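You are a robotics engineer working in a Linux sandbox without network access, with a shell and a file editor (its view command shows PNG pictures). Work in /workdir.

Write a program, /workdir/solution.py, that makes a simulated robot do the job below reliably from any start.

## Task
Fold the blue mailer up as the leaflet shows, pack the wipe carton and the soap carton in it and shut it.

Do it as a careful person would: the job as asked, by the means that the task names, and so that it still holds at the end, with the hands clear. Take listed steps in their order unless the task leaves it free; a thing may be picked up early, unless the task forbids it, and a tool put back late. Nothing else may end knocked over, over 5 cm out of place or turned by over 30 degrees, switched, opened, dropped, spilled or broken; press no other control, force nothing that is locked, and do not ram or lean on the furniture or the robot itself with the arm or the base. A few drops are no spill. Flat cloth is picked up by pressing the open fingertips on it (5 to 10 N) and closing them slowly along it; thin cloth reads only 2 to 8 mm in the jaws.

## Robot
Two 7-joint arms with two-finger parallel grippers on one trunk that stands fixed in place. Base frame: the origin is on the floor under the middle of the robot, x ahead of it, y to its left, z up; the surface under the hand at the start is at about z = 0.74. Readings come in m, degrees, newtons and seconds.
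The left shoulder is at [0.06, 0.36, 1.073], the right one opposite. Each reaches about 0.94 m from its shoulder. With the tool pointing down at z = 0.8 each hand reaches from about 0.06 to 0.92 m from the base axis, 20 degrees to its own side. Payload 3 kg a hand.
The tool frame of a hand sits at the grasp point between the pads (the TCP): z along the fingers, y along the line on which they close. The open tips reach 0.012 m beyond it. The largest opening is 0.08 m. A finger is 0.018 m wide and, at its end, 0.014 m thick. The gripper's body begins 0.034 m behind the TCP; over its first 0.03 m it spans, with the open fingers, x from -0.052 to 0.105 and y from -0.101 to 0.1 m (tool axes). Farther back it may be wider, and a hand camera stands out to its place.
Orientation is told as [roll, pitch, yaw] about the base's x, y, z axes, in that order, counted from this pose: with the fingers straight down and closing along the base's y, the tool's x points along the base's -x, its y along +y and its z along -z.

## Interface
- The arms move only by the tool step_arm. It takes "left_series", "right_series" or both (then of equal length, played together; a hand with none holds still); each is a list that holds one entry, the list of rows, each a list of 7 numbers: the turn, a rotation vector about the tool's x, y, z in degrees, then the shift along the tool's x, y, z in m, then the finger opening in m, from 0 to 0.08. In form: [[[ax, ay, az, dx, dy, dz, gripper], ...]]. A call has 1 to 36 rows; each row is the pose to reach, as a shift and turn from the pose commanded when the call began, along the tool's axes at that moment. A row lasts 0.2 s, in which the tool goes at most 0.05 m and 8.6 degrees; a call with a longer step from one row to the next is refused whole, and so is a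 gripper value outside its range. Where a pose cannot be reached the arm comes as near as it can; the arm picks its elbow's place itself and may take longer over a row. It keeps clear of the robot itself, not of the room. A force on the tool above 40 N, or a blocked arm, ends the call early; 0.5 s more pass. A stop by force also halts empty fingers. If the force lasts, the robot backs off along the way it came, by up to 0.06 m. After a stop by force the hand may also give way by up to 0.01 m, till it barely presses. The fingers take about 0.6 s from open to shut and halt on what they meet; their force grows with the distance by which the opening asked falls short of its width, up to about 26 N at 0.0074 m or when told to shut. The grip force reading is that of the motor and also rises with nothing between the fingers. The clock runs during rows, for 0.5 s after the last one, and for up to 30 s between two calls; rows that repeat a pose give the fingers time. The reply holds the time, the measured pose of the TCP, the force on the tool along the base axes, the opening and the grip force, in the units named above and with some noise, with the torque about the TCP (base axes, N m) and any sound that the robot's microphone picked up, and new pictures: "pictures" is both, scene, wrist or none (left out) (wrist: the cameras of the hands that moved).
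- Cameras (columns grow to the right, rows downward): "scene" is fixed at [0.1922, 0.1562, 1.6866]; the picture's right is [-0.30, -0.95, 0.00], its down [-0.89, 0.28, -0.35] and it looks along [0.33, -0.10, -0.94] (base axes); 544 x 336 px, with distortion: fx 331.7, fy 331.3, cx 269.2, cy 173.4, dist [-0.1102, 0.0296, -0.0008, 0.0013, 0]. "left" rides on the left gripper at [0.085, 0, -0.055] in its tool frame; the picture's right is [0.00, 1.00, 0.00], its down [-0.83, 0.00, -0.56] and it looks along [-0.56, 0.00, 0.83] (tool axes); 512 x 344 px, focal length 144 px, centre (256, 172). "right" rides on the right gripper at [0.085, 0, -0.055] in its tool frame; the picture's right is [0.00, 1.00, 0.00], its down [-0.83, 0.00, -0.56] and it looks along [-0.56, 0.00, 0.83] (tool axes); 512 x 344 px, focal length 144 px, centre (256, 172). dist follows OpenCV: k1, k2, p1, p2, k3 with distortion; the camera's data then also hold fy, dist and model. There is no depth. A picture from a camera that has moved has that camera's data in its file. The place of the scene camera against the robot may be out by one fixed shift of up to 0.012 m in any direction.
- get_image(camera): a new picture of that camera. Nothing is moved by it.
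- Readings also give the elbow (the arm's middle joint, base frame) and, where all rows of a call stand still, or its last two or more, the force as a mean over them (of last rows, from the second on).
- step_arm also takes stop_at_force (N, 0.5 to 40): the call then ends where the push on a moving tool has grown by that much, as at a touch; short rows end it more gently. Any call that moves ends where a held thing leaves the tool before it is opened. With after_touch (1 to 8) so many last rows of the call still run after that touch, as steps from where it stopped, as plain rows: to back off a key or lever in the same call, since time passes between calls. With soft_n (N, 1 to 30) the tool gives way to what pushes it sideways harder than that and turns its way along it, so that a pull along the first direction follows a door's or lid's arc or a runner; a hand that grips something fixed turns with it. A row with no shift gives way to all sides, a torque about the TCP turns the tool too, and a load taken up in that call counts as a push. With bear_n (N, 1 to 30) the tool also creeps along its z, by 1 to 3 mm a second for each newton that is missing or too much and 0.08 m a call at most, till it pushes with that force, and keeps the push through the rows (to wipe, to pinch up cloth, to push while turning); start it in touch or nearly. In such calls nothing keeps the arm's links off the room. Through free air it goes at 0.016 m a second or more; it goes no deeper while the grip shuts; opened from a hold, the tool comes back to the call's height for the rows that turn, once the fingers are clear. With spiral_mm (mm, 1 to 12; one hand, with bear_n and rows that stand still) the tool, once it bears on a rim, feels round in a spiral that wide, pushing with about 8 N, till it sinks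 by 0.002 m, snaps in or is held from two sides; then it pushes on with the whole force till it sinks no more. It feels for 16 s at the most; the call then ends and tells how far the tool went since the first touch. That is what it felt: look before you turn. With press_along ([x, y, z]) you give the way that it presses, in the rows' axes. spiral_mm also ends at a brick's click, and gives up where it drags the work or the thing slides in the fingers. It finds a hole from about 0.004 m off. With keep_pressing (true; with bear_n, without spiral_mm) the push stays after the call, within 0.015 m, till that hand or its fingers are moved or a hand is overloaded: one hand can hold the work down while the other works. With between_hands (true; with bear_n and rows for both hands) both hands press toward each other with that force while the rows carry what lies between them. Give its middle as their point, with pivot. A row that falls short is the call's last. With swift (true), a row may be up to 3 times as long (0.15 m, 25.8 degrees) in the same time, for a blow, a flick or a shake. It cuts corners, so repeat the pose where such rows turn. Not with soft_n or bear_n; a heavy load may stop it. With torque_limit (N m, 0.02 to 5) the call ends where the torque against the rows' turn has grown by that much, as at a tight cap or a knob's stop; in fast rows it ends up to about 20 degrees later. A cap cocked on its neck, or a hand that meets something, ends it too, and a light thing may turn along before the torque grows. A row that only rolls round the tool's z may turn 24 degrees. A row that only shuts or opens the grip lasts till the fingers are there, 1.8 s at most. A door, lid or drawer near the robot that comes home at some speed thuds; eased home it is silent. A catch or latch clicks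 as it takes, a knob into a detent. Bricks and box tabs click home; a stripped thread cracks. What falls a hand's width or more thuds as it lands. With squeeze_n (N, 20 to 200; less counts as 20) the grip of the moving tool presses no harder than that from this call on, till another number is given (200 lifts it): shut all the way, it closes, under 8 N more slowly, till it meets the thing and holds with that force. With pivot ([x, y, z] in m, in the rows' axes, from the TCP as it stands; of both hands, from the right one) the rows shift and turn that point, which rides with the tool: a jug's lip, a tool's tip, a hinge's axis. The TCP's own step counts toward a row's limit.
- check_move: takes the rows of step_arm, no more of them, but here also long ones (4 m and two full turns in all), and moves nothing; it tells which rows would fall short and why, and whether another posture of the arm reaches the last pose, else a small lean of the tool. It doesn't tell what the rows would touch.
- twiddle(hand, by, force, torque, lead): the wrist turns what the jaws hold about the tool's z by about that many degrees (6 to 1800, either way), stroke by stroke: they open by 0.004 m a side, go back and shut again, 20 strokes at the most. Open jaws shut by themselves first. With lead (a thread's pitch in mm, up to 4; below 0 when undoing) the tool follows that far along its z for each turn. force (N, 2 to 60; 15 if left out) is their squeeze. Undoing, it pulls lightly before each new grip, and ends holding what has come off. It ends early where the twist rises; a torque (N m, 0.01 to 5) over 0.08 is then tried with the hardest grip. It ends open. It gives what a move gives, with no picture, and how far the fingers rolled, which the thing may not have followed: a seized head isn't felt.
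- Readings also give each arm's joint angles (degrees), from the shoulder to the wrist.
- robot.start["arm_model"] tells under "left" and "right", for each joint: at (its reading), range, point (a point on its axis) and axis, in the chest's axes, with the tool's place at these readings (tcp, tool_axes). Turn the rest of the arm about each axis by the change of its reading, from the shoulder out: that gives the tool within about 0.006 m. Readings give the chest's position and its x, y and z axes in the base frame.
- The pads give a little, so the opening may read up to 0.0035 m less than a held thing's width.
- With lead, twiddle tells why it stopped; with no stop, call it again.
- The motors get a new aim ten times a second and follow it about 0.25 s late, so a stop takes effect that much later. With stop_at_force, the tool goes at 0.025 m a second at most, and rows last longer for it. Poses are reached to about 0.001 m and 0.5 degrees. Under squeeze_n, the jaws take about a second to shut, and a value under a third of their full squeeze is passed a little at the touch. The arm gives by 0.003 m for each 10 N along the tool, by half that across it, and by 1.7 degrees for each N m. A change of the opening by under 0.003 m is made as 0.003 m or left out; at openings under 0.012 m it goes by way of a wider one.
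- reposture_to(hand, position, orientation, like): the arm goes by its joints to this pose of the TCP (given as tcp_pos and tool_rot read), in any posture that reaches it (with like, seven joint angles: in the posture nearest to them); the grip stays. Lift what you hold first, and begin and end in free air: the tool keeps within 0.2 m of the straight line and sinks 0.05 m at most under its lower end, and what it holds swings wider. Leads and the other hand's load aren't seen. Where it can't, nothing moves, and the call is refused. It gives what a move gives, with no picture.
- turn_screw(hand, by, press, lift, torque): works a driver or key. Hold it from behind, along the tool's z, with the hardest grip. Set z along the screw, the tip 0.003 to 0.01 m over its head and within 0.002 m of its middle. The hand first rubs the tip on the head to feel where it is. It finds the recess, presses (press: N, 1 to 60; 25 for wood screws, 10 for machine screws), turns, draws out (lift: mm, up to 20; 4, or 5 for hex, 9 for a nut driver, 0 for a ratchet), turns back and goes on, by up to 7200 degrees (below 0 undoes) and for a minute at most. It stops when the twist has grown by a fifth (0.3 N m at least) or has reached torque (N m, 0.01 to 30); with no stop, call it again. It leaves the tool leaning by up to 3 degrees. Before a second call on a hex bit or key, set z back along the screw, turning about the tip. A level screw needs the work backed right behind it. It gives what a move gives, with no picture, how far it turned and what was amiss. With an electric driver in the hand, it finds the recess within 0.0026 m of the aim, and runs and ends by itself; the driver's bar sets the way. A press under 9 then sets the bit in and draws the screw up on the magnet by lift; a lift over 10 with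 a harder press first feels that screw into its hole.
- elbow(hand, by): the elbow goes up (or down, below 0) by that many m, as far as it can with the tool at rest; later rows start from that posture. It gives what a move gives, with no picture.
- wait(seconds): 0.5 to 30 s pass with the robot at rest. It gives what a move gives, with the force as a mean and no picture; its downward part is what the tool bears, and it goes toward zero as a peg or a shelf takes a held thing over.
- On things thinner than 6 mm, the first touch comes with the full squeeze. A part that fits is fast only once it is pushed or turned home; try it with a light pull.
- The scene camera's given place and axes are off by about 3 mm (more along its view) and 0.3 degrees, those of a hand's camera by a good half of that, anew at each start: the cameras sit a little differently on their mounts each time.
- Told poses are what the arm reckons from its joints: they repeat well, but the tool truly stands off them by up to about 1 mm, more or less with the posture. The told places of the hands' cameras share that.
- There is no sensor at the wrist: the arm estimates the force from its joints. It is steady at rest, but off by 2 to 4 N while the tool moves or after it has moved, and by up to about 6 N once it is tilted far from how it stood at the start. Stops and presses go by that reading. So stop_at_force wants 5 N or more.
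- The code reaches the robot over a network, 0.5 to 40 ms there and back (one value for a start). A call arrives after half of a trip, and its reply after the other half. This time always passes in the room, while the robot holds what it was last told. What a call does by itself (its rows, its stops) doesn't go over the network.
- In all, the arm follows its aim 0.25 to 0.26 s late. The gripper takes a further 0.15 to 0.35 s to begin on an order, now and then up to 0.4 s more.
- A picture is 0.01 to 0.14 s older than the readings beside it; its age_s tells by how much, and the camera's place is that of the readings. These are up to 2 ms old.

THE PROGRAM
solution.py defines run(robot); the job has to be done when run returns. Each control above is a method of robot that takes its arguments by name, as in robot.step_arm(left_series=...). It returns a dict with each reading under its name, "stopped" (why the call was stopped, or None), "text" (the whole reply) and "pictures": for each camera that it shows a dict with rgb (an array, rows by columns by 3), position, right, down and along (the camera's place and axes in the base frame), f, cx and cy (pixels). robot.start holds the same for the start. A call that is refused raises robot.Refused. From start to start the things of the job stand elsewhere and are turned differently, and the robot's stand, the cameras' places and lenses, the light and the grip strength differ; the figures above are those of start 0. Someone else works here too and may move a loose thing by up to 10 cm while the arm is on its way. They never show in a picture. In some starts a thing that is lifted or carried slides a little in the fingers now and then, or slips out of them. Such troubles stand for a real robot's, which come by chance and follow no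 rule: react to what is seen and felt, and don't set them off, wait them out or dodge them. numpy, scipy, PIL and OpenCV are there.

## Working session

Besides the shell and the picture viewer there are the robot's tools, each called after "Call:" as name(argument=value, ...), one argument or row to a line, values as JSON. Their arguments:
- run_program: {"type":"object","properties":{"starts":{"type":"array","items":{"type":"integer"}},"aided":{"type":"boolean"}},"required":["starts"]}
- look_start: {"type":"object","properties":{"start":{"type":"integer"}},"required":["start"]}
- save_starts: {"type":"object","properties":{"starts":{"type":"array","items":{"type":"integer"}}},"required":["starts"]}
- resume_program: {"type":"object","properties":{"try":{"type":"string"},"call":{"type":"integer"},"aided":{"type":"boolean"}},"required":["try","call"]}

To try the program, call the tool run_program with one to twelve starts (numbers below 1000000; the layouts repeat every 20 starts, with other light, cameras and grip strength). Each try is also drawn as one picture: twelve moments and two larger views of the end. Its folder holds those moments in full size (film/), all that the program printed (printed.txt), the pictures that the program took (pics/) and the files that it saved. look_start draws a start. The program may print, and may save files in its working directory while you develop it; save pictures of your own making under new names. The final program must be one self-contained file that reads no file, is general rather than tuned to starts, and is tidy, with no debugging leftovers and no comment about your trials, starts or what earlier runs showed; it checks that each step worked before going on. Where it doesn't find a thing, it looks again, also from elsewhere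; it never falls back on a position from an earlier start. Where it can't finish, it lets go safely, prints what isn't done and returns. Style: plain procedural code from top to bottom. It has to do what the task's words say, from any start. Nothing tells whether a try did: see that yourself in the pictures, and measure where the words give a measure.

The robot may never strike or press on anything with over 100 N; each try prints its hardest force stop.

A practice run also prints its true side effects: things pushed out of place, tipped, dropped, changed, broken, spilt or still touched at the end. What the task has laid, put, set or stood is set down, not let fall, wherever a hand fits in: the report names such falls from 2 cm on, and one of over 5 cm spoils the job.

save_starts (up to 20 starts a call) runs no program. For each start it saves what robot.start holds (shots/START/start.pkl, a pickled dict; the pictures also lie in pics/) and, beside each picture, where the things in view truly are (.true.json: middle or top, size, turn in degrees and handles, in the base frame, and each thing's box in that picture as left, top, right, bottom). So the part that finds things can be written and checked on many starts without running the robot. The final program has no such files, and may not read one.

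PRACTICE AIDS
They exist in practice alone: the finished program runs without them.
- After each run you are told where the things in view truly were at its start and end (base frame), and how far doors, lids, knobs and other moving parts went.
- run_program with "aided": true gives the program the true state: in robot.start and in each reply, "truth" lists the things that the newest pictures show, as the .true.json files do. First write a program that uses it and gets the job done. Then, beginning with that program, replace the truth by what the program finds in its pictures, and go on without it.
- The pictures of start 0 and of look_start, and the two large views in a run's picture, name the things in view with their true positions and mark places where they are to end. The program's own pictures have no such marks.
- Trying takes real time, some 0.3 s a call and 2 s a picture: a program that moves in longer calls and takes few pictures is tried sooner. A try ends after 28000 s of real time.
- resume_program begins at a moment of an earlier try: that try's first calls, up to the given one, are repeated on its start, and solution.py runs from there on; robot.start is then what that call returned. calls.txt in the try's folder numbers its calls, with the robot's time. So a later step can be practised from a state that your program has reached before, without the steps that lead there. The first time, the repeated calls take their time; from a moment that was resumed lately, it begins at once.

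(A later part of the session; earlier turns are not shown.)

Call:
run_program(
  starts=[12,14],
  aided=true,
)

```text
start 12: the program ran to its end; ended at 594 s after 266 calls; force stops 5, the hardest at 45 N; side effects: none; picture: runs/048_start12/film.png
truly, at the start (base frame, m): blue mailer middle [0.441, 0.17, 0.741], turned -128.0 degrees; wipe carton middle [0.703, 0.28, 0.749], turned 122.0 degrees; blue mailer inside top [0.444, 0.167, 0.743], turned -128.0 degrees; soap carton middle [0.67, -0.184, 0.749], turned 168.0 degrees; blue mailer left front ear middle [0.446, 0.329, 0.741], turned to -0.0 degrees (shut 90.0, open 0.0); blue mailer right lid wing middle [0.519, -0.039, 0.741], turned to 0.0 degrees (shut 90.0, open 0.0); blue mailer tuck flap middle [0.661, -0.003, 0.741], turned to -0.0 degrees (shut 90.0, open 0.0); blue mailer left wall top middle [0.545, 0.303, 0.741], turned to 0.0 degrees (shut 90.0, open 0.0); blue mailer left outer wall middle [0.524, 0.276, 0.741], turned to 0.0 degrees (shut 90.0, open 0.0); blue mailer left inner wall middle [0.567, 0.33, 0.741], turned to 0.0 degrees (shut 90.0, open 0.0); yellow t-shirt middle [0.571, 0.499, 0.772], its own corners (two of the hem, then the upper outer ends) [[0.492, 0.495, 0.741], [0.564, 0.503, 0.741], [0.62, 0.401, 0.741], [0.516, 0.576, 0.741]], the middle of its top edge [0.655, 0.477, 0.745], 20% lying open; blue mailer front wall middle [0.366, 0.228, 0.741], turned to 0.0 degrees (shut 90.0, open 0.0); blue mailer lid middle [0.59, 0.053, 0.741], turned to -0.0 degrees (shut 90.0, open 0.0); blue mailer right back ear middle [0.435, 0.01, 0.741], turned to 0.0 degrees (shut 90.0, open 0.0); blue mailer left back ear middle [0.594, 0.213, 0.741],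 turned to 0.0 degrees (shut 90.0, open 0.0); blue mailer back wall middle [0.516, 0.111, 0.741], turned to -0.0 degrees (shut 90.0, open 0.0)
truly, at the end (base frame, m): blue mailer middle [0.447, 0.012, 0.741], turned -87.0 degrees; wipe carton middle [0.703, 0.28, 0.749], turned 122.0 degrees; blue mailer inside top [0.451, 0.012, 0.743], turned -87.0 degrees; soap carton middle [0.67, -0.184, 0.749], turned 168.0 degrees; blue mailer left inner wall middle [0.439, 0.153, 0.825], turned to 2.0 degrees (shut 90.0, open 0.0); blue mailer right wall top middle [0.455, -0.132, 0.792], turned to 51.8 degrees (shut 90.0, open 0.0); blue mailer left wall top middle [0.439, 0.158, 0.791], turned to 50.3 degrees (shut 90.0, open 0.0); blue mailer right inner wall middle [0.453, -0.102, 0.806], turned to 59.4 degrees (shut 90.0, open 0.0); blue mailer right lid wing middle [0.556, -0.098, 0.862], turned to 0.1 degrees (shut 90.0, open 0.0); blue mailer left lid wing middle [0.542, 0.133, 0.862], turned to 1.0 degrees (shut 90.0, open 0.0); blue mailer right outer wall middle [0.454, -0.112, 0.765], turned to 48.5 degrees (shut 90.0, open 0.0); blue mailer left outer wall middle [0.44, 0.137, 0.764], turned to 46.5 degrees (shut 90.0, open 0.0); blue mailer left front ear middle [0.401, 0.113, 0.775], turned to 82.7 degrees (shut 90.0, open 0.0); blue mailer right front ear middle [0.413, -0.093, 0.775], turned to 82.6 degrees (shut 90.0, open 0.0); blue mailer right back ear middle [0.498, -0.089, 0.779], turned to 82.2 degrees (shut 90.0, open 0.0); blue mailer left back ear middle [0.487, 0.118, 0.779], turned to 82.3 degrees (shut 90.0, open 0.0)
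truly, parts that move: blue mailer left front ear turns from 90 (shut) to 0 (open) degrees: -0 at the start, -11.6 to 144.1 on the way, 82.7 at the end; blue mailer right lid wing turns from 90 (shut) to 0 (open) degrees: 0 at the start, 0 to 0.1 on the way, 0.1 at the end; blue mailer tuck flap turns from 90 (shut) to 0 (open) degrees: -0 at the start, -0.8 to 2.6 on the way, 1.3 at the end; blue mailer left wall top turns from 90 (shut) to 0 (open) degrees: 0 at the start, -0.4 to 88.2 on the way, 50.3 at the end; blue mailer left outer wall turns from 90 (shut) to 0 (open) degrees: 0 at the start, 0 to 88 on the way, 46.5 at the end; blue mailer left inner wall turns from 90 (shut) to 0 (open) degrees: 0 at the start, 0 to 13.5 on the way, 2 at the end; blue mailer front wall turns from 90 (shut) to 0 (open) degrees: 0 at the start, 0 to 141.8 on the way, 82.4 at the end; blue mailer lid turns from 90 (shut) to 0 (open) degrees: -0 at the start, -1.9 to 12.8 on the way, -0.1 at the end
   [439 171 -38] e [-2.4  0.7  0.2] q0.67 c2
0 raise front wall @4 t7   [441 168 -38] e [0.1 0.3 0.1] fw 25/25 q0.89 c2
1 crease front wall @27 t59   [443 167 -37] e [ 0.3 -0.2 -0.2] fw 85/82 lfe -2/-1 rfe 0/-1 q0.92 c2
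2 raise back wall @41 t100 !55 stopped in row 26 (right hand): F at 40 N 
   [437 170 -35] e [ 0.  -0.  -0.3] bw 1/8 l -1/-2 tf -1/-0 q0.75 c2
   [436 171 -35] e [-0.3  0.   0.1] bw 43/43 l 0/1 tf -39/-1 q0.92 c2
3 centre mailer @86 t208   [439  14   0] e [-0.3  0.  -0.1] q0.93 c2
4 crease back wall @95 t224   [438  15   0] e [ 0.3 -0.2  0. ] bw 76/76 q0.89 c2
5 fold left ears @106 t260   [438  15   0] e [-0.5  0.4 -0.4] lfe 88/83 lbe 91/83 q0.90 c2
6 fold right ears @125 t314   [438  15   0] e [-0.6 -0.1 -0.1] rfe 90/83 rbe 93/82 q0.91 c2
7 roll right wall @138 t357   [440  23   0] e [ 1.  -0.   0.1] row 91/90 rwt 90/70 riw 90/106 fw 85/83 bw 91/91 q0.92 c2
8 roll left wall @174 t436 !190 stopped in row 18 (left hand): F at 42 N 
 !191 stopped in row 9 (left hand): F at 45 N 
 !192 stopped in row 8 (left hand): F at 44 N 
 !193 stopped in row 8 (left hand): F at 43 N 
Trying to roll the left wall: stopped in row 8 (left hand): the force on the tool passed its limit at 43 N (the readings are from after the stop); the commanded pose is now the measured one
   [444  12   3] e [1.8 0.3 0.1] low 46/48 lwt 23/50 liw 34/2 q0.83 c2
Trying to roll the left wall: the flap's edge is not where it was seen
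   [445  13   3] e [1.4 0.1 0.2] low 47/48 lwt -5/50 liw 93/2 q0.79 c2
Trying to roll the left wall: the flap's edge is not where it was seen
   [446  12   3] e [1.4 0.4 0.3] low 47/47 lwt 50/50 liw -3/2 q0.80 c2
Trying to roll the left wall: the flap's edge is not where it was seen
   [448  12   3] e [1.  0.3 0.5] low 46/46 lwt 49/50 liw -0/2 q0.82 c2
Stopped: it did not work in four tries. Not done: roll the left wall, pack the wipe carton, pack the soap carton, centre the packed mailer, bend the tuck flap, bend the left wing, bend the right wing, shut the lid.

start 14: the program ran to its end; ended at 725 s after 306 calls; force stops 2, the hardest at 42 N; side effects: none; picture: runs/048_start14/film.png
truly, at the start (base frame, m): blue mailer middle [0.52, 0.01, 0.741], turned -90.0 degrees; wipe carton middle [0.744, 0.233, 0.749], turned 77.0 degrees; blue mailer inside top [0.524, 0.01, 0.743], turned -90.0 degrees; soap carton middle [0.713, -0.208, 0.749], turned 64.0 degrees; blue mailer right back ear middle [0.614, -0.119, 0.741], turned to 0.0 degrees (shut 90.0, open 0.0); blue mailer right wall top middle [0.52, -0.16, 0.741], turned to 0.0 degrees (shut 90.0, open 0.0); blue mailer right inner wall middle [0.52, -0.194, 0.741], turned to 0.0 degrees (shut 90.0, open 0.0); blue mailer right outer wall middle [0.52, -0.125, 0.741], turned to 0.0 degrees (shut 90.0, open 0.0); blue mailer right lid wing middle [0.711, -0.106, 0.741], turned to 0.0 degrees (shut 90.0, open 0.0); blue mailer right front ear middle [0.426, -0.119, 0.741], turned to -0.0 degrees (shut 90.0, open 0.0); blue mailer back wall middle [0.616, 0.01, 0.741], turned to -0.0 degrees (shut 90.0, open 0.0); blue mailer left inner wall middle [0.52, 0.214, 0.741], turned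 to 0.0 degrees (shut 90.0, open 0.0); blue mailer left wall top middle [0.52, 0.18, 0.741], turned to 0.0 degrees (shut 90.0, open 0.0); blue mailer left outer wall middle [0.52, 0.145, 0.741], turned to 0.0 degrees (shut 90.0, open 0.0); blue mailer left front ear middle [0.426, 0.139, 0.741], turned to -0.0 degrees (shut 90.0, open 0.0); blue mailer lid middle [0.709, 0.01, 0.741], turned to 0.0 degrees (shut 90.0, open 0.0)
truly, at the end (base frame, m): blue mailer middle [0.458, 0.013, 0.741], turned -82.0 degrees; wipe carton middle [0.457, 0.041, 0.752], turned -172.0 degrees; blue mailer inside top [0.462, 0.013, 0.743], turned -82.0 degrees; soap carton middle [0.468, -0.016, 0.752], turned 9.0 degrees; blue mailer left wall top middle [0.439, 0.154, 0.794], turned to 50.9 degrees (shut 90.0, open 0.0); blue mailer right wall top middle [0.479, -0.133, 0.79], turned to 54.2 degrees (shut 90.0, open 0.0); blue mailer right inner wall middle [0.475, -0.104, 0.806], turned to 56.9 degrees (shut 90.0, open 0.0); blue mailer left inner wall middle [0.443, 0.125, 0.808], turned to 58.1 degrees (shut 90.0, open 0.0); blue mailer left lid wing middle [0.534, 0.125, 0.867], turned to 67.2 degrees (shut 90.0, open 0.0); blue mailer left outer wall middle [0.441, 0.135, 0.766], turned to 50.4 degrees (shut 90.0, open 0.0); blue mailer right outer wall middle [0.476, -0.112, 0.764], turned to 45.8 degrees (shut 90.0, open 0.0); blue mailer right lid wing middle [0.584, -0.086, 0.859], turned to -1.3 degrees (shut 90.0, open 0.0); blue mailer left front ear middle [0.4, 0.109, 0.778], turned to 82.3 degrees (shut 90.0, open 0.0); blue mailer right front ear middle [0.429, -0.096, 0.778], turned to 82.8 degrees (shut 90.0, open 0.0); blue mailer right back ear middle [0.521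, -0.083, 0.78], turned to 82.6 degrees (shut 90.0, open 0.0); blue mailer left back ear middle [0.492, 0.122, 0.78], turned to 81.9 degrees (shut 90.0, open 0.0)
truly, parts that move: blue mailer right back ear turns from 90 (shut) to 0 (open) degrees: 0 at the start, -1.2 to 143.9 on the way, 82.6 at the end; blue mailer right wall top turns from 90 (shut) to 0 (open) degrees: 0 at the start, -0.6 to 98.2 on the way, 54.2 at the end; blue mailer right inner wall turns from 90 (shut) to 0 (open) degrees: 0 at the start, 0 to 102 on the way, 56.9 at the end; blue mailer right outer wall turns from 90 (shut) to 0 (open) degrees: 0 at the start, 0 to 90.4 on the way, 45.8 at the end; blue mailer right lid wing turns from 90 (shut) to 0 (open) degrees: 0 at the start, -1.3 to 5.6 on the way, -1.3 at the end; blue mailer right front ear turns from 90 (shut) to 0 (open) degrees: -0 at the start, -15.4 to 144.3 on the way, 82.8 at the end; blue mailer back wall turns from 90 (shut) to 0 (open) degrees: -0 at the start, -0 to 136.6 on the way, 68.2 at the end; blue mailer left inner wall turns from 90 (shut) to 0 (open) degrees: 0 at the start, 0 to 108.5 on the way, 58.1 at the end
   [522  10   0] e [ 1.7  0.4 -0.3] q0.78 c2
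0 raise front wall @4 t5   [520  10   0] e [-0.2 -0.4  0.1] fw 29/28 q0.94 c2
1 crease front wall @26 t54   [522   9   0] e [-0.5  0.4 -0.4] fw 85/83 lfe -3/-3 rfe -2/-3 q0.95 c2
2 raise back wall @37 t88   [521   9  -1] e [-0.4  0.1 -0. ] bw 43/43 l 0/1 tf -5/-0 q0.98 c2
3 centre mailer @58 t138   [440   0   0] e [-0.2  0.1  0.3] q0.93 c2
4 crease back wall @67 t152   [439   0   0] e [ 0.2 -0.3  0.3] bw 77/76 q0.90 c2
5 fold left ears @81 t195   [440   0   0] e [-0.3  1.2 -0. ] lfe 84/82 lbe 89/82 q0.91 c2
6 fold right ears @97 t242   [440   0   0] e [ 0.  -0.3  0.3] rfe 89/83 rbe 91/83 q0.92 c2
7 roll right wall @113 t289   [440   8   0] e [-0.2 -0.8  0.5] row 89/89 rwt 93/73 riw 90/100 fw 88/85 bw 91/90 q0.88 c2
8 roll left wall @149 t368 !169 stopped in row 16 (left hand): F at 42 N 
   [440   0   2] e [-0.2  1.4  0.1] low 94/90 lwt 59/70 liw 92/108 q0.85 c2
9 pack wipe carton @180 t439   [440   0   2] e [-0.5  1.2  0.1] q0.89 c2
10 pack soap carton @202 t473   [440  -2   2] e [-0.8  0.6 -0.1] q0.87 c2
11 centre packed mailer @224 t505   [444   0   0] e [0.3 0.8 0.1] q0.88 c2
12 bend tuck flap @233 t516   [444   0   0] e [-0.6  0.8  0.2] tf 91/80 q0.90 c1
13 bend left wing @251 t570   [445  -1   0] e [-0.4 -0.2  0.2] llw 73/70 q0.88 c2
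14 bend right wing @263 t611 !267 stopped in row 6 (left hand): F at 40 N 
   [458  13   8] e [0.3 0.1 0.1] rlw 1/-1 q0.90 c2
Trying to bend the right wing: the front wall is not under the fingers
   [459  13   8] e [ 1.2 -0.2  0.3] rlw 0/-1 q0.90 c2
Trying to bend the right wing: the front wall is not under the fingers
   [459  13   8] e [1.2 0.1 0.4] rlw 1/-1 q0.88 c2
Trying to bend the right wing: the front wall is not under the fingers
   [459  13   8] e [1.3 0.2 0.4] rlw 1/-1 q0.88 c2
Stopped: it did not work in four tries. Not done: bend the right wing, shut the lid.
```

```bash
cd /workdir && python3 lg.py 048_start14 113 176 row rwt riw low lwt liw fw bw box | sed 's/low=0.0 lwt=0.0 liw=0.0//' | tail -n +10 | cut -c1-210; head -c 2600 runs/044_start2/printed.txt; grep -c click runs/04[0-4]*/printed.txt; sed -n '/^def trial/,$p' runs/044_start2/solution.py
```

```text
123 aise_flap:555 R1,-242,1 e0.1,-1.1,0.0 F-1,-4,2 w0 row=0.0 rwt=-0.5 riw=0.4 low=0.0 lwt=-0.2 liw=0.4 fw=89.9 bw=69.8 box -0,1,1 1 t0 
124 aise_flap:555 R1,-242,1 e0.3,-2.2,0.0 F-1,-4,2 w0 row=0.0 rwt=-0.5 riw=0.4 low=0.0 lwt=-0.2 liw=0.4 fw=89.9 bw=69.8 box -0,1,1 1 t0 
125 aise_flap:562 R1,-245,1 e0.4,-2.5,-0.2 F-1,-4,2 w0 row=0.0 rwt=-0.5 riw=0.4 low=0.0 lwt=-0.2 liw=0.4 fw=89.9 bw=69.8 box -0,-2,1 1 t0 
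126 aise_flap:563 R2,-244,4 e0.6,-1.6,-0.1 F-0,-5,1 w0 row=1.6 rwt=1.2 riw=1.0 low=0.0 lwt=-0.2 liw=0.4 fw=90.1 bw=69.8 box 0,-1,1 1 t0 
127 aise_flap:564 R1,-244,6 e-0.3,-1.1,-0.2 F0,-5,1 w0 row=2.1 rwt=1.4 riw=1.2 low=0.0 lwt=-0.2 liw=0.4 fw=90.1 bw=69.8 box 0,-1,1 1 t0 
128 aise_flap:567 R5,-177,96 e-0.8,0.0,1.0 F-2,-2,5 w0 row=43.1 rwt=18.1 riw=14.6 low=0.0 lwt=-0.2 liw=0.4 fw=89.5 bw=69.8 box 1,-1,1 1 t0 
129 side_wall:741 L-64,59,40 e0.3,0.7,-0.2 F-0,1,1 w3 R-6,-99,96 e-0.2,-0.2,0.0 F-1,-1,1 w24 row=90.4 rwt=32.4 riw=13.4 low=0.1 lwt=-0.2 liw=0.4 fw=89.9 bw=69.7 box 1,3,2 1 t0 
130 side_wall:744 L-64,58,40 e-0.3,-0.4,0.1 F-1,-2,1 w60 row=90.4 rwt=32.0 riw=11.7 low=0.0 lwt=-0.2 liw=0.4 fw=89.8 bw=69.7 box 1,4,1 1 t0 
131 side_wall:744 L144,100,262 e-0.6,-0.7,-0.3 F0,-1,1 w80 row=90.4 rwt=32.1 riw=10.5 low=0.0 lwt=-0.2 liw=0.4 fw=88.9 bw=67.0 box 1,5,1 1 t0 
132 side_wall:744 L128,59,208 e0.1,-0.9,0.1 F0,-2,2 w80 row=90.4 rwt=32.2 riw=10.4 low=0.0 lwt=-0.2 liw=0.4 fw=88.9 bw=67.0 box 1,5,1 1 t0 
133 side_wall:744 L128,60,208 e0.3,-0.4,0.3 F1,-2,1 w3 row=90.4 rwt=32.2 riw=10.4 low=0.0 lwt=-0.2 liw=0.4 fw=88.9 bw=73.1 box 1,5,1 1 t0 
134 side_wall:745 L55,60,217 e0.3,-0.0,0.3 F1,-2,-1 w3 row=90.4 rwt=31.9 riw=9.8 low=0.0 lwt=-0.2 liw=0.4 fw=88.0 bw=89.8 box 1,6,2 -0 t0 
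135 side_wall:746 R-6,-88,27 e-0.0,0.7,0.9 F-1,2,3 w44 row=90.1 rwt=98.2 riw=49.3 low=0.0 lwt=-0.2 liw=0.4 fw=85.8 bw=90.9 box 2,6,1 -0 t0 
136 side_wall:763 R-6,-96,29 e0.0,3.0,2.5 F-1,10,6 w20 row=89.0 rwt=87.6 riw=77.6 low=0.0 lwt=-0.2 liw=0.4 fw=85.4 bw=90.9 box 2,-2,4 1 t1 
137 side_wall:765 R-6,-96,29 e0.0,2.9,2.5 F-1,9,6 w20 row=89.0 rwt=87.2 riw=78.1 low=0.0 lwt=-0.2 liw=0.4 fw=85.4 bw=90.9 box 2,-2,4 1 t1 
138 side_wall:766 R-5,-95,24 e0.8,4.6,11.0 F-0,7,28 w19 row=89.0 rwt=85.2 riw=81.0 low=0.0 lwt=-0.2 liw=0.4 fw=85.1 bw=90.8 box 2,1,1 1 t0 
139 side_wall:767 R-6,-98,28 e-0.5,1.6,2.4 F-0,7,4 w13 row=89.4 rwt=72.2 riw=101.1 low=0.0 lwt=-0.2 liw=0.4 fw=85.0 bw=90.6 box 1,0,4 1 t1 
140 side_wall:765 R-6,-94,26 e-0.3,0.3,0.0 F-0,-0,1 w24 row=89.5 rwt=71.8 riw=102.0 low=0.0 lwt=-0.2 liw=0.4 fw=85.0 bw=90.6 box 1,3,3 -0 t1 
141 side_wall:766 R-6,-93,22 e0.1,1.5,9.0 F-3,-3,26 w24 row=89.4 rwt=73.1 riw=100.2 low=0.0 lwt=-0.2 liw=0.4 fw=84.7 bw=90.6 box 1,5,1 1 t0 
142 side_wall:767 R-6,-94,26 e-0.3,0.2,0.2 F-1,2,-0 w24 row=89.4 rwt=72.6 riw=100.5 low=0.0 lwt=-0.2 liw=0.4 fw=84.7 bw=90.5 box 0,6,2 -0 t0 
143 side_wall:768 R-7,-95,110 e-1.0,-0.4,0.0 F-3,2,0 w24 row=89.4 rwt=72.6 riw=100.4 low=0.0 lwt=-0.2 liw=0.4 fw=84.6 bw=90.5 box 0,6,2 -0 t0 
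144 side_wall:752 L57,60,217 e-0.4,-0.3,-0.0 F-1,-2,-0 w60 row=89.4 rwt=72.6 riw=100.4 low=0.0 lwt=-0.2 liw=0.4 fw=84.6 bw=90.5 box 0,6,1 -0 t0 
145 side_wall:753 L53,105,283 e-0.2,-0.4,-0.2 F-2,-3,0 w60 row=89.4 rwt=72.6 riw=100.4 low=0.0 lwt=-0.2 liw=0.4 fw=84.6 bw=90.5 box 0,6,1 -0 t0 
146 park:188 L-20,250,160 e0.4,0.3,-0.1 F-0,1,0 w80 R-21,-250,160 e-0.5,0.3,0.3 F-0,1,0 w80 row=89.4 rwt=72.6 riw=100.4 low=0.7 lwt=-0.2 liw=0.4 fw=84.6 bw=90.5 box 0,6,1 -0 t0 
150 side_wall:736 R-64,-58,40 e-0.0,0.1,-0.1 F-0,2,2 w60 row=89.4 rwt=72.6 riw=100.4 low=0.7 lwt=-0.2 liw=0.4 fw=84.6 bw=90.5 box 0,1,1 -0 t0 
151 side_wall:737 R-64,-58,40 e0.1,-0.2,-0.0 F0,2,1 w3 row=85.4 rwt=61.9 riw=74.4 low=0.7 lwt=-0.2 liw=0.4 fw=90.0 bw=86.1 box -1,1,2 1 t0 
152 side_wall:739 R-64,-58,40 e0.6,-0.4,3.4 F2,2,9 w3 row=85.4 rwt=61.9 riw=74.5 low=0.7 lwt=-0.2 liw=0.4 fw=89.9 bw=86.0 box -1,1,2 1 t0 
153 aise_flap:550 L1,253,3 e-0.4,-0.4,-0.3 F-0,-1,1 w0 row=85.5 rwt=62.0 riw=74.6 low=0.4 lwt=-0.2 liw=0.4 fw=89.8 bw=86.0 box -1,1,2 1 t0 
154 el_height:499 L1,253,1 e-0.3,-0.1,2.4 F-1,1,5 w0 row=85.5 rwt=62.1 riw=74.6 low=0.4 lwt=-0.2 liw=0.4 fw=89.7 bw=86.0 box -1,1,2 1 t0 
155 aise_flap:552 L1,247,1 e0.2,-0.4,-0.2 F-2,1,-2 w0 row=85.5 rwt=62.2 riw=74.6 low=0.4 lwt=-0.2 liw=0.4 fw=89.7 bw=86.0 box -1,1,2 1 t0 
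156 aise_flap:555 L1,246,1 e-0.1,0.1,-0.1 F-2,1,0 w0 row=85.5 rwt=62.2 riw=74.6 low=0.4 lwt=-0.2 liw=0.4 fw=89.7 bw=86.0 box -1,1,2 1 t0 
157 aise_flap:555 L1,245,1 e0.4,0.5,0.0 F-2,3,-0 w0 row=85.5 rwt=62.2 riw=74.6 low=0.4 lwt=-0.2 liw=0.4 fw=89.7 bw=86.0 box -1,1,1 1 t0 
158 aise_flap:555 L1,244,1 e0.3,1.5,-0.1 F1,6,-0 w0 row=85.5 rwt=62.3 riw=74.6 low=0.4 lwt=-0.2 liw=0.4 fw=89.7 bw=86.0 box -1,1,2 1 t0 
159 aise_flap:555 L2,243,1 e0.9,2.2,-0.3 F-0,9,0 w0 row=85.5 rwt=62.3 riw=74.6 low=0.3 lwt=-0.1 liw=0.4 fw=89.7 bw=86.0 box -1,-0,1 -0 t0 
160 aise_flap:562 L2,245,1 e0.8,2.3,0.2 F0,8,-1 w0 row=85.5 rwt=62.3 riw=74.6 low=0.6 lwt=0.1 liw=0.4 fw=89.7 bw=85.9 box -1,2,1 -0 t0 
161 aise_flap:563 L2,244,5 e0.9,1.5,0.6 F-1,5,-2 w0 row=85.5 rwt=62.4 riw=74.5 low=1.8 lwt=2.0 liw=1.8 fw=89.8 bw=85.9 box -1,1,1 -0 t0 
162 aise_flap:564 L2,244,6 e0.6,1.3,-0.2 F1,3,-0 w0 row=85.5 rwt=62.4 riw=74.5 low=2.3 lwt=2.0 liw=1.8 fw=89.8 bw=85.9 box -1,1,1 -0 t0 
163 aise_flap:567 L5,177,96 e-0.6,0.4,0.8 F-1,2,0 w0 row=85.5 rwt=62.6 riw=74.3 low=33.8 lwt=35.0 liw=13.4 fw=89.3 bw=85.9 box 0,2,1 -0 t0 
164 side_wall:741 L-6,96,96 e-0.4,-0.3,0.3 F-1,-1,4 w25 R-64,-58,40 e0.1,0.4,-0.3 F-0,2,-0 w3 row=85.5 rwt=62.5 riw=74.3 low=78.4 lwt=57.5 liw=11.6 fw=89.4 bw=85.9 box 1,-0,2 -0 t0 
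165 side_wall:746 L-7,86,26 e-0.5,-0.5,0.5 F-1,-1,1 w44 row=85.5 rwt=62.7 riw=74.2 low=88.7 lwt=97.9 liw=42.3 fw=89.6 bw=86.0 box 0,1,2 -0 t0 
166 side_wall:748 R-64,-58,40 e-0.4,0.5,-0.1 F-1,3,-0 w50 row=85.4 rwt=62.0 riw=74.2 low=88.6 lwt=97.9 liw=41.6 fw=88.8 bw=86.0 box 6,3,1 4 t0 
167 side_wall:763 L-6,99,28 e0.1,-0.7,1.6 F1,-5,2 w17 row=85.5 rwt=59.5 riw=78.1 low=89.6 lwt=80.4 liw=87.3 fw=86.8 bw=85.7 box 3,3,2 2 t0 
168 side_wall:765 L-6,99,28 e0.1,-0.6,1.6 F1,-5,2 w17 row=85.5 rwt=59.5 riw=78.1 low=89.7 lwt=79.9 liw=87.9 fw=86.8 bw=85.7 box 3,3,2 2 t0 
169 side_wall:766 L-5,98,28 e0.6,-0.9,15.0 F1,-4,3 w13 row=85.3 rwt=60.3 riw=75.8 low=89.7 lwt=72.1 liw=100.9 fw=86.4 bw=85.5 box 2,1,2 2 t0 
170 side_wall:766 L-5,98,22 e0.7,-1.4,9.5 F-1,0,28 w14 R-64,-58,40 e0.1,-0.0,0.0 F-0,2,2 w50 row=85.3 rwt=60.5 riw=75.6 low=90.3 lwt=70.8 liw=102.6 fw=86.2 bw=85.5 box 2,1,1 2 t0 
171 side_wall:767 L-7,99,25 e-0.5,-0.2,-1.3 F-0,-3,-1 w11 row=85.3 rwt=60.1 riw=76.0 low=89.8 lwt=69.5 liw=108.5 fw=86.1 bw=85.4 box 0,1,3 1 t1 
172 side_wall:765 L-6,94,25 e-0.2,-0.3,-1.3 F-1,2,-0 w24 row=85.0 rwt=60.5 riw=73.8 low=89.8 lwt=69.6 liw=108.4 fw=86.1 bw=85.4 box 1,-2,1 1 t0 
173 side_wall:766 L-6,93,22 e-0.1,-1.6,9.3 F-2,5,28 w24 row=84.8 rwt=60.3 riw=73.5 low=90.4 lwt=69.5 liw=108.4 fw=85.9 bw=85.4 box 1,-3,1 1 t0 
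174 side_wall:767 L-6,95,25 e0.0,-0.0,-0.9 F-1,-2,-2 w24 row=84.8 rwt=60.4 riw=73.1 low=89.8 lwt=69.8 liw=108.0 fw=85.9 bw=85.4 box 1,-3,1 1 t0 
175 side_wall:768 L-6,94,109 e-0.5,-0.4,-1.1 F0,-1,-0 w24 row=84.6 rwt=60.7 riw=72.1 low=89.8 lwt=69.8 liw=108.0 fw=85.9 bw=85.4 box 1,-4,1 1 t0 
176 side_wall:753 R-64,-84,115 e0.2,-1.0,-0.9 F-1,3,-1 w50 row=51.8 rwt=56.0 riw=58.9 low=89.8 lwt=69.8 liw=107.9 fw=85.9 bw=85.4 box 0,-7,1 2 t0 
!! t=337 stopped in row 7 (left hand): the held thing left the tool
!! t=346 stopped in row 15 (left hand): F at 43 N 
!! t=347 heard: click, click stopped in row 5 (left hand): the held thing left the tool
9 L [-5.2 98.5 21.5] e [ 0.7 -1.1  9. ] F [ 0  3 27] w9.1 low=90.0 lwt=82.0 liw=98.4 fw=89.5 bw=88.9
24 L [-6.2 92.8 20. ] e [-0.2 -1.7  7.5] F [-1  2 23] w24.1 low=90.4 lwt=89.8 liw=89.5 fw=89.5 bw=89.2
grip L [189.9 259.9   5.8] e [-0.1 -0.1 -0.2] F [0 1 1] w52.1
over L [ 1.5 32.4 83.7] e [-1.1 -1.4  7.7] F [-2  7 20] w52.1 bw=90.7 l=-0.0 box [ -82 -108    5] 26.0 4
!! t=378 stopped in row 4 (left hand): F at 46 N 
!! t=380 stopped in row 10 (left hand): F at 40 N 
!! t=383 stopped in row 10 (left hand): F at 40 N 
!! t=386 stopped in row 13 (left hand): F at 44 N 
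ABORT L [ 4.5 31.7 75.7] e [0. 0. 0.] F [ 0  4 13] w52.1 R [   1.6 -248.2  160. ] e [0. 0. 0.] F [0 0 0] w80.0
runs/040_start2/printed.txt:0
runs/041_start2/printed.txt:1
runs/042_start2/printed.txt:1
runs/043_start2/printed.txt:0
runs/044_start2/printed.txt:1
def trial():
    set_box(437,-2,0); S['angles']=dict(back=88)
    move({'right': [pinching(1, 40, 50)]})
    lock_side_wall(1)
    move({'right': [back_off('right')]})
    park(); snap('right'); snap('left'); true_box()
    pack('wipe',1); park(); true_box()
    pack('soap',-1); park(); snap('right'); snap('left'); snap('scene')
    print([(h[0],round(r)) for h,r,c in S['rooms']])
```

```bash
cd /workdir && ls && wc -l head.py card.py core.py vision.py steps.py main.py dev.py && cat b.sh && cat head.py card.py
```

```text
__pycache__
b.sh
card.py
chk.py
cmp.py
core.py
dev.py
e1.py
hand_meas.py
head.py
ikfit.py
kin.py
layouts.pkl
lg.py
lib0.py
main.py
model.py
mont.py
o1.txt
o2.txt
old
opt2.py
opt3.py
opt_ear.py
ortho.py
pics
post.py
pr.sh
prog.py
runs
shots
sim.py
solution.py
start0
steps.py
sv.py
t1.py
t2.py
t3.py
t4.py
t5.py
t6.py
tab.py
v
vision.py
vt.py
   35 head.py
   41 card.py
  194 core.py
  191 vision.py
  462 steps.py
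   78 main.py
   52 dev.py
 1053 total
#!/bin/bash
# usage: b.sh [until] [run step]
cd /workdir && cat head.py card.py core.py vision.py steps.py main.py > prog.py && cat prog.py dev.py > solution.py
echo "UNTIL = ${1:-99}" >> solution.py
[ -n "$2" ] && python3 -c "
import pickle,glob,sys
d=glob.glob('runs/$2*')[0]; s=pickle.load(open(d+'/log.pkl','rb'))[1][$3]; print('RESUME =',s); print(d,'call',s['call'],file=sys.stderr)" >> solution.py
python3 -m py_compile solution.py
"""Fold the blue mailer, pack the wipe carton and the soap carton in it, and shut it.

Lengths are in mm and angles in degrees. The mailer's frame stands on the table under the middle of its base,
with u toward the lid and v to the left. Steps are written for the left hand; side -1 mirrors them.
Folded card springs back, so each crease is folded well past square and held there for a while.
"""
import re
from itertools import product

import cv2
import numpy as np
from scipy.ndimage import map_coordinates
from scipy.optimize import least_squares
from scipy.spatial.transform import Rotation as Rot

HANDS = ("left", "right")
CAMERAS = (*HANDS, "scene")
CARTONS = {"wipe carton": (115, 54, 18), "soap carton": (85, 52, 18)}
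DOWN = np.diag([-1.0, 1.0, -1.0])   # the tool's axes with the fingers straight down
TIP = 12.0                          # the fingertips reach this far beyond the TCP
MARGIN = 2.0                        # edge points are taken this many pixels outside the card
S = {}                              # the robot, its last reply, the commanded poses and what is known of the things


class Trouble(Exception):
    """A step cannot go on as planned."""


def turn(axes, degrees):
    return Rot.from_euler(axes, degrees, degrees=True).as_matrix()


def expect(condition, complaint):
    if not condition:
        raise Trouble(complaint)


# ---------------------------------------------------------------- the mailer

# The blank, lying flat: parent, a point of the crease, the way from it into the panel, outline.
PANELS = {
    "base": (None, (0, 0), (1, 0), [(-64, -103), (64, -103), (64, 103), (-64, 103)]),
    "front": ("base", (-64, 0), (-1, 0), [(-126.8, -100), (-64, -100), (-64, 100), (-126.8, 100)]),
    "back": ("base", (64, 0), (1, 0), [(64, -100), (127, -100), (127, 100), (64, 100)]),
    "lid": ("back", (127, 0), (1, 0), [(127, -93), (251.5, -93), (251.5, 93), (127, 93)]),
    "tuck": ("lid", (251.5, 0), (1, 0), [(251.5, -88), (295, -88), (309, -74), (309, 74), (295, 88), (251.5, 88)]),
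}
EAR = [(67, 100), (67, 157), (70, 160), (109, 160), (122.8, 135), (125.2, 100)]
for sign, mark in ((1, "+"), (-1, "-")):
    for name, parent, crease, outline in (
            ("front ear", "front", 100, [(-u, v) for u, v in EAR]),
            ("back ear", "back", 100, EAR),
            ("outer", "base", 103, [(-65, 103), (65, 103), (65, 166.3), (-65, 166.3)]),
            ("top", "outer" + mark, 166.3, [(-61, 166.3), (61, 166.3), (61, 173.1), (-61, 173.1)]),
            ("inner", "top" + mark, 173.1, [(-61.4, 173.1), (61.4, 173.1), (58.3, 235.3), (-58.3, 235.3)]),
            ("wing", "lid", 92, [(128, 92), (139, 116), (159.5, 134), (182.4, 146.2), (226, 146.2), (246.5, 92)])):
        PANELS[name + mark] = (parent, (0, sign * crease), (0, sign), [(u, sign * v) for u, v in outline])


def panel_frames(angles):
    """For each panel, the turn and shift that take its points from the flat blank to the folded one."""
    frames = {"base": (np.eye(3), np.array([0, 0, 1.5]))}
    for name, (parent, crease, way, _) in list(PANELS.items())[1:]:
        fold = Rot.from_rotvec(np.array([way[1], -way[0], 0]) * np.radians(angles.get(name, 0))).as_matrix()
        axes, shift = frames[parent]
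        crease = np.array([*crease, 0.0])
        frames[name] = (axes @ fold, shift + axes @ (crease - fold @ crease))
    return frames


def set_box(x, y, heading):
    S["origin"], S["heading"], S["axes"] = np.array([x, y, S["table"]]), heading, turn("z", heading)


def in_box_frame(x, y):
    return (([x, y, 0] - S["origin"]) @ S["axes"])[:2]
```

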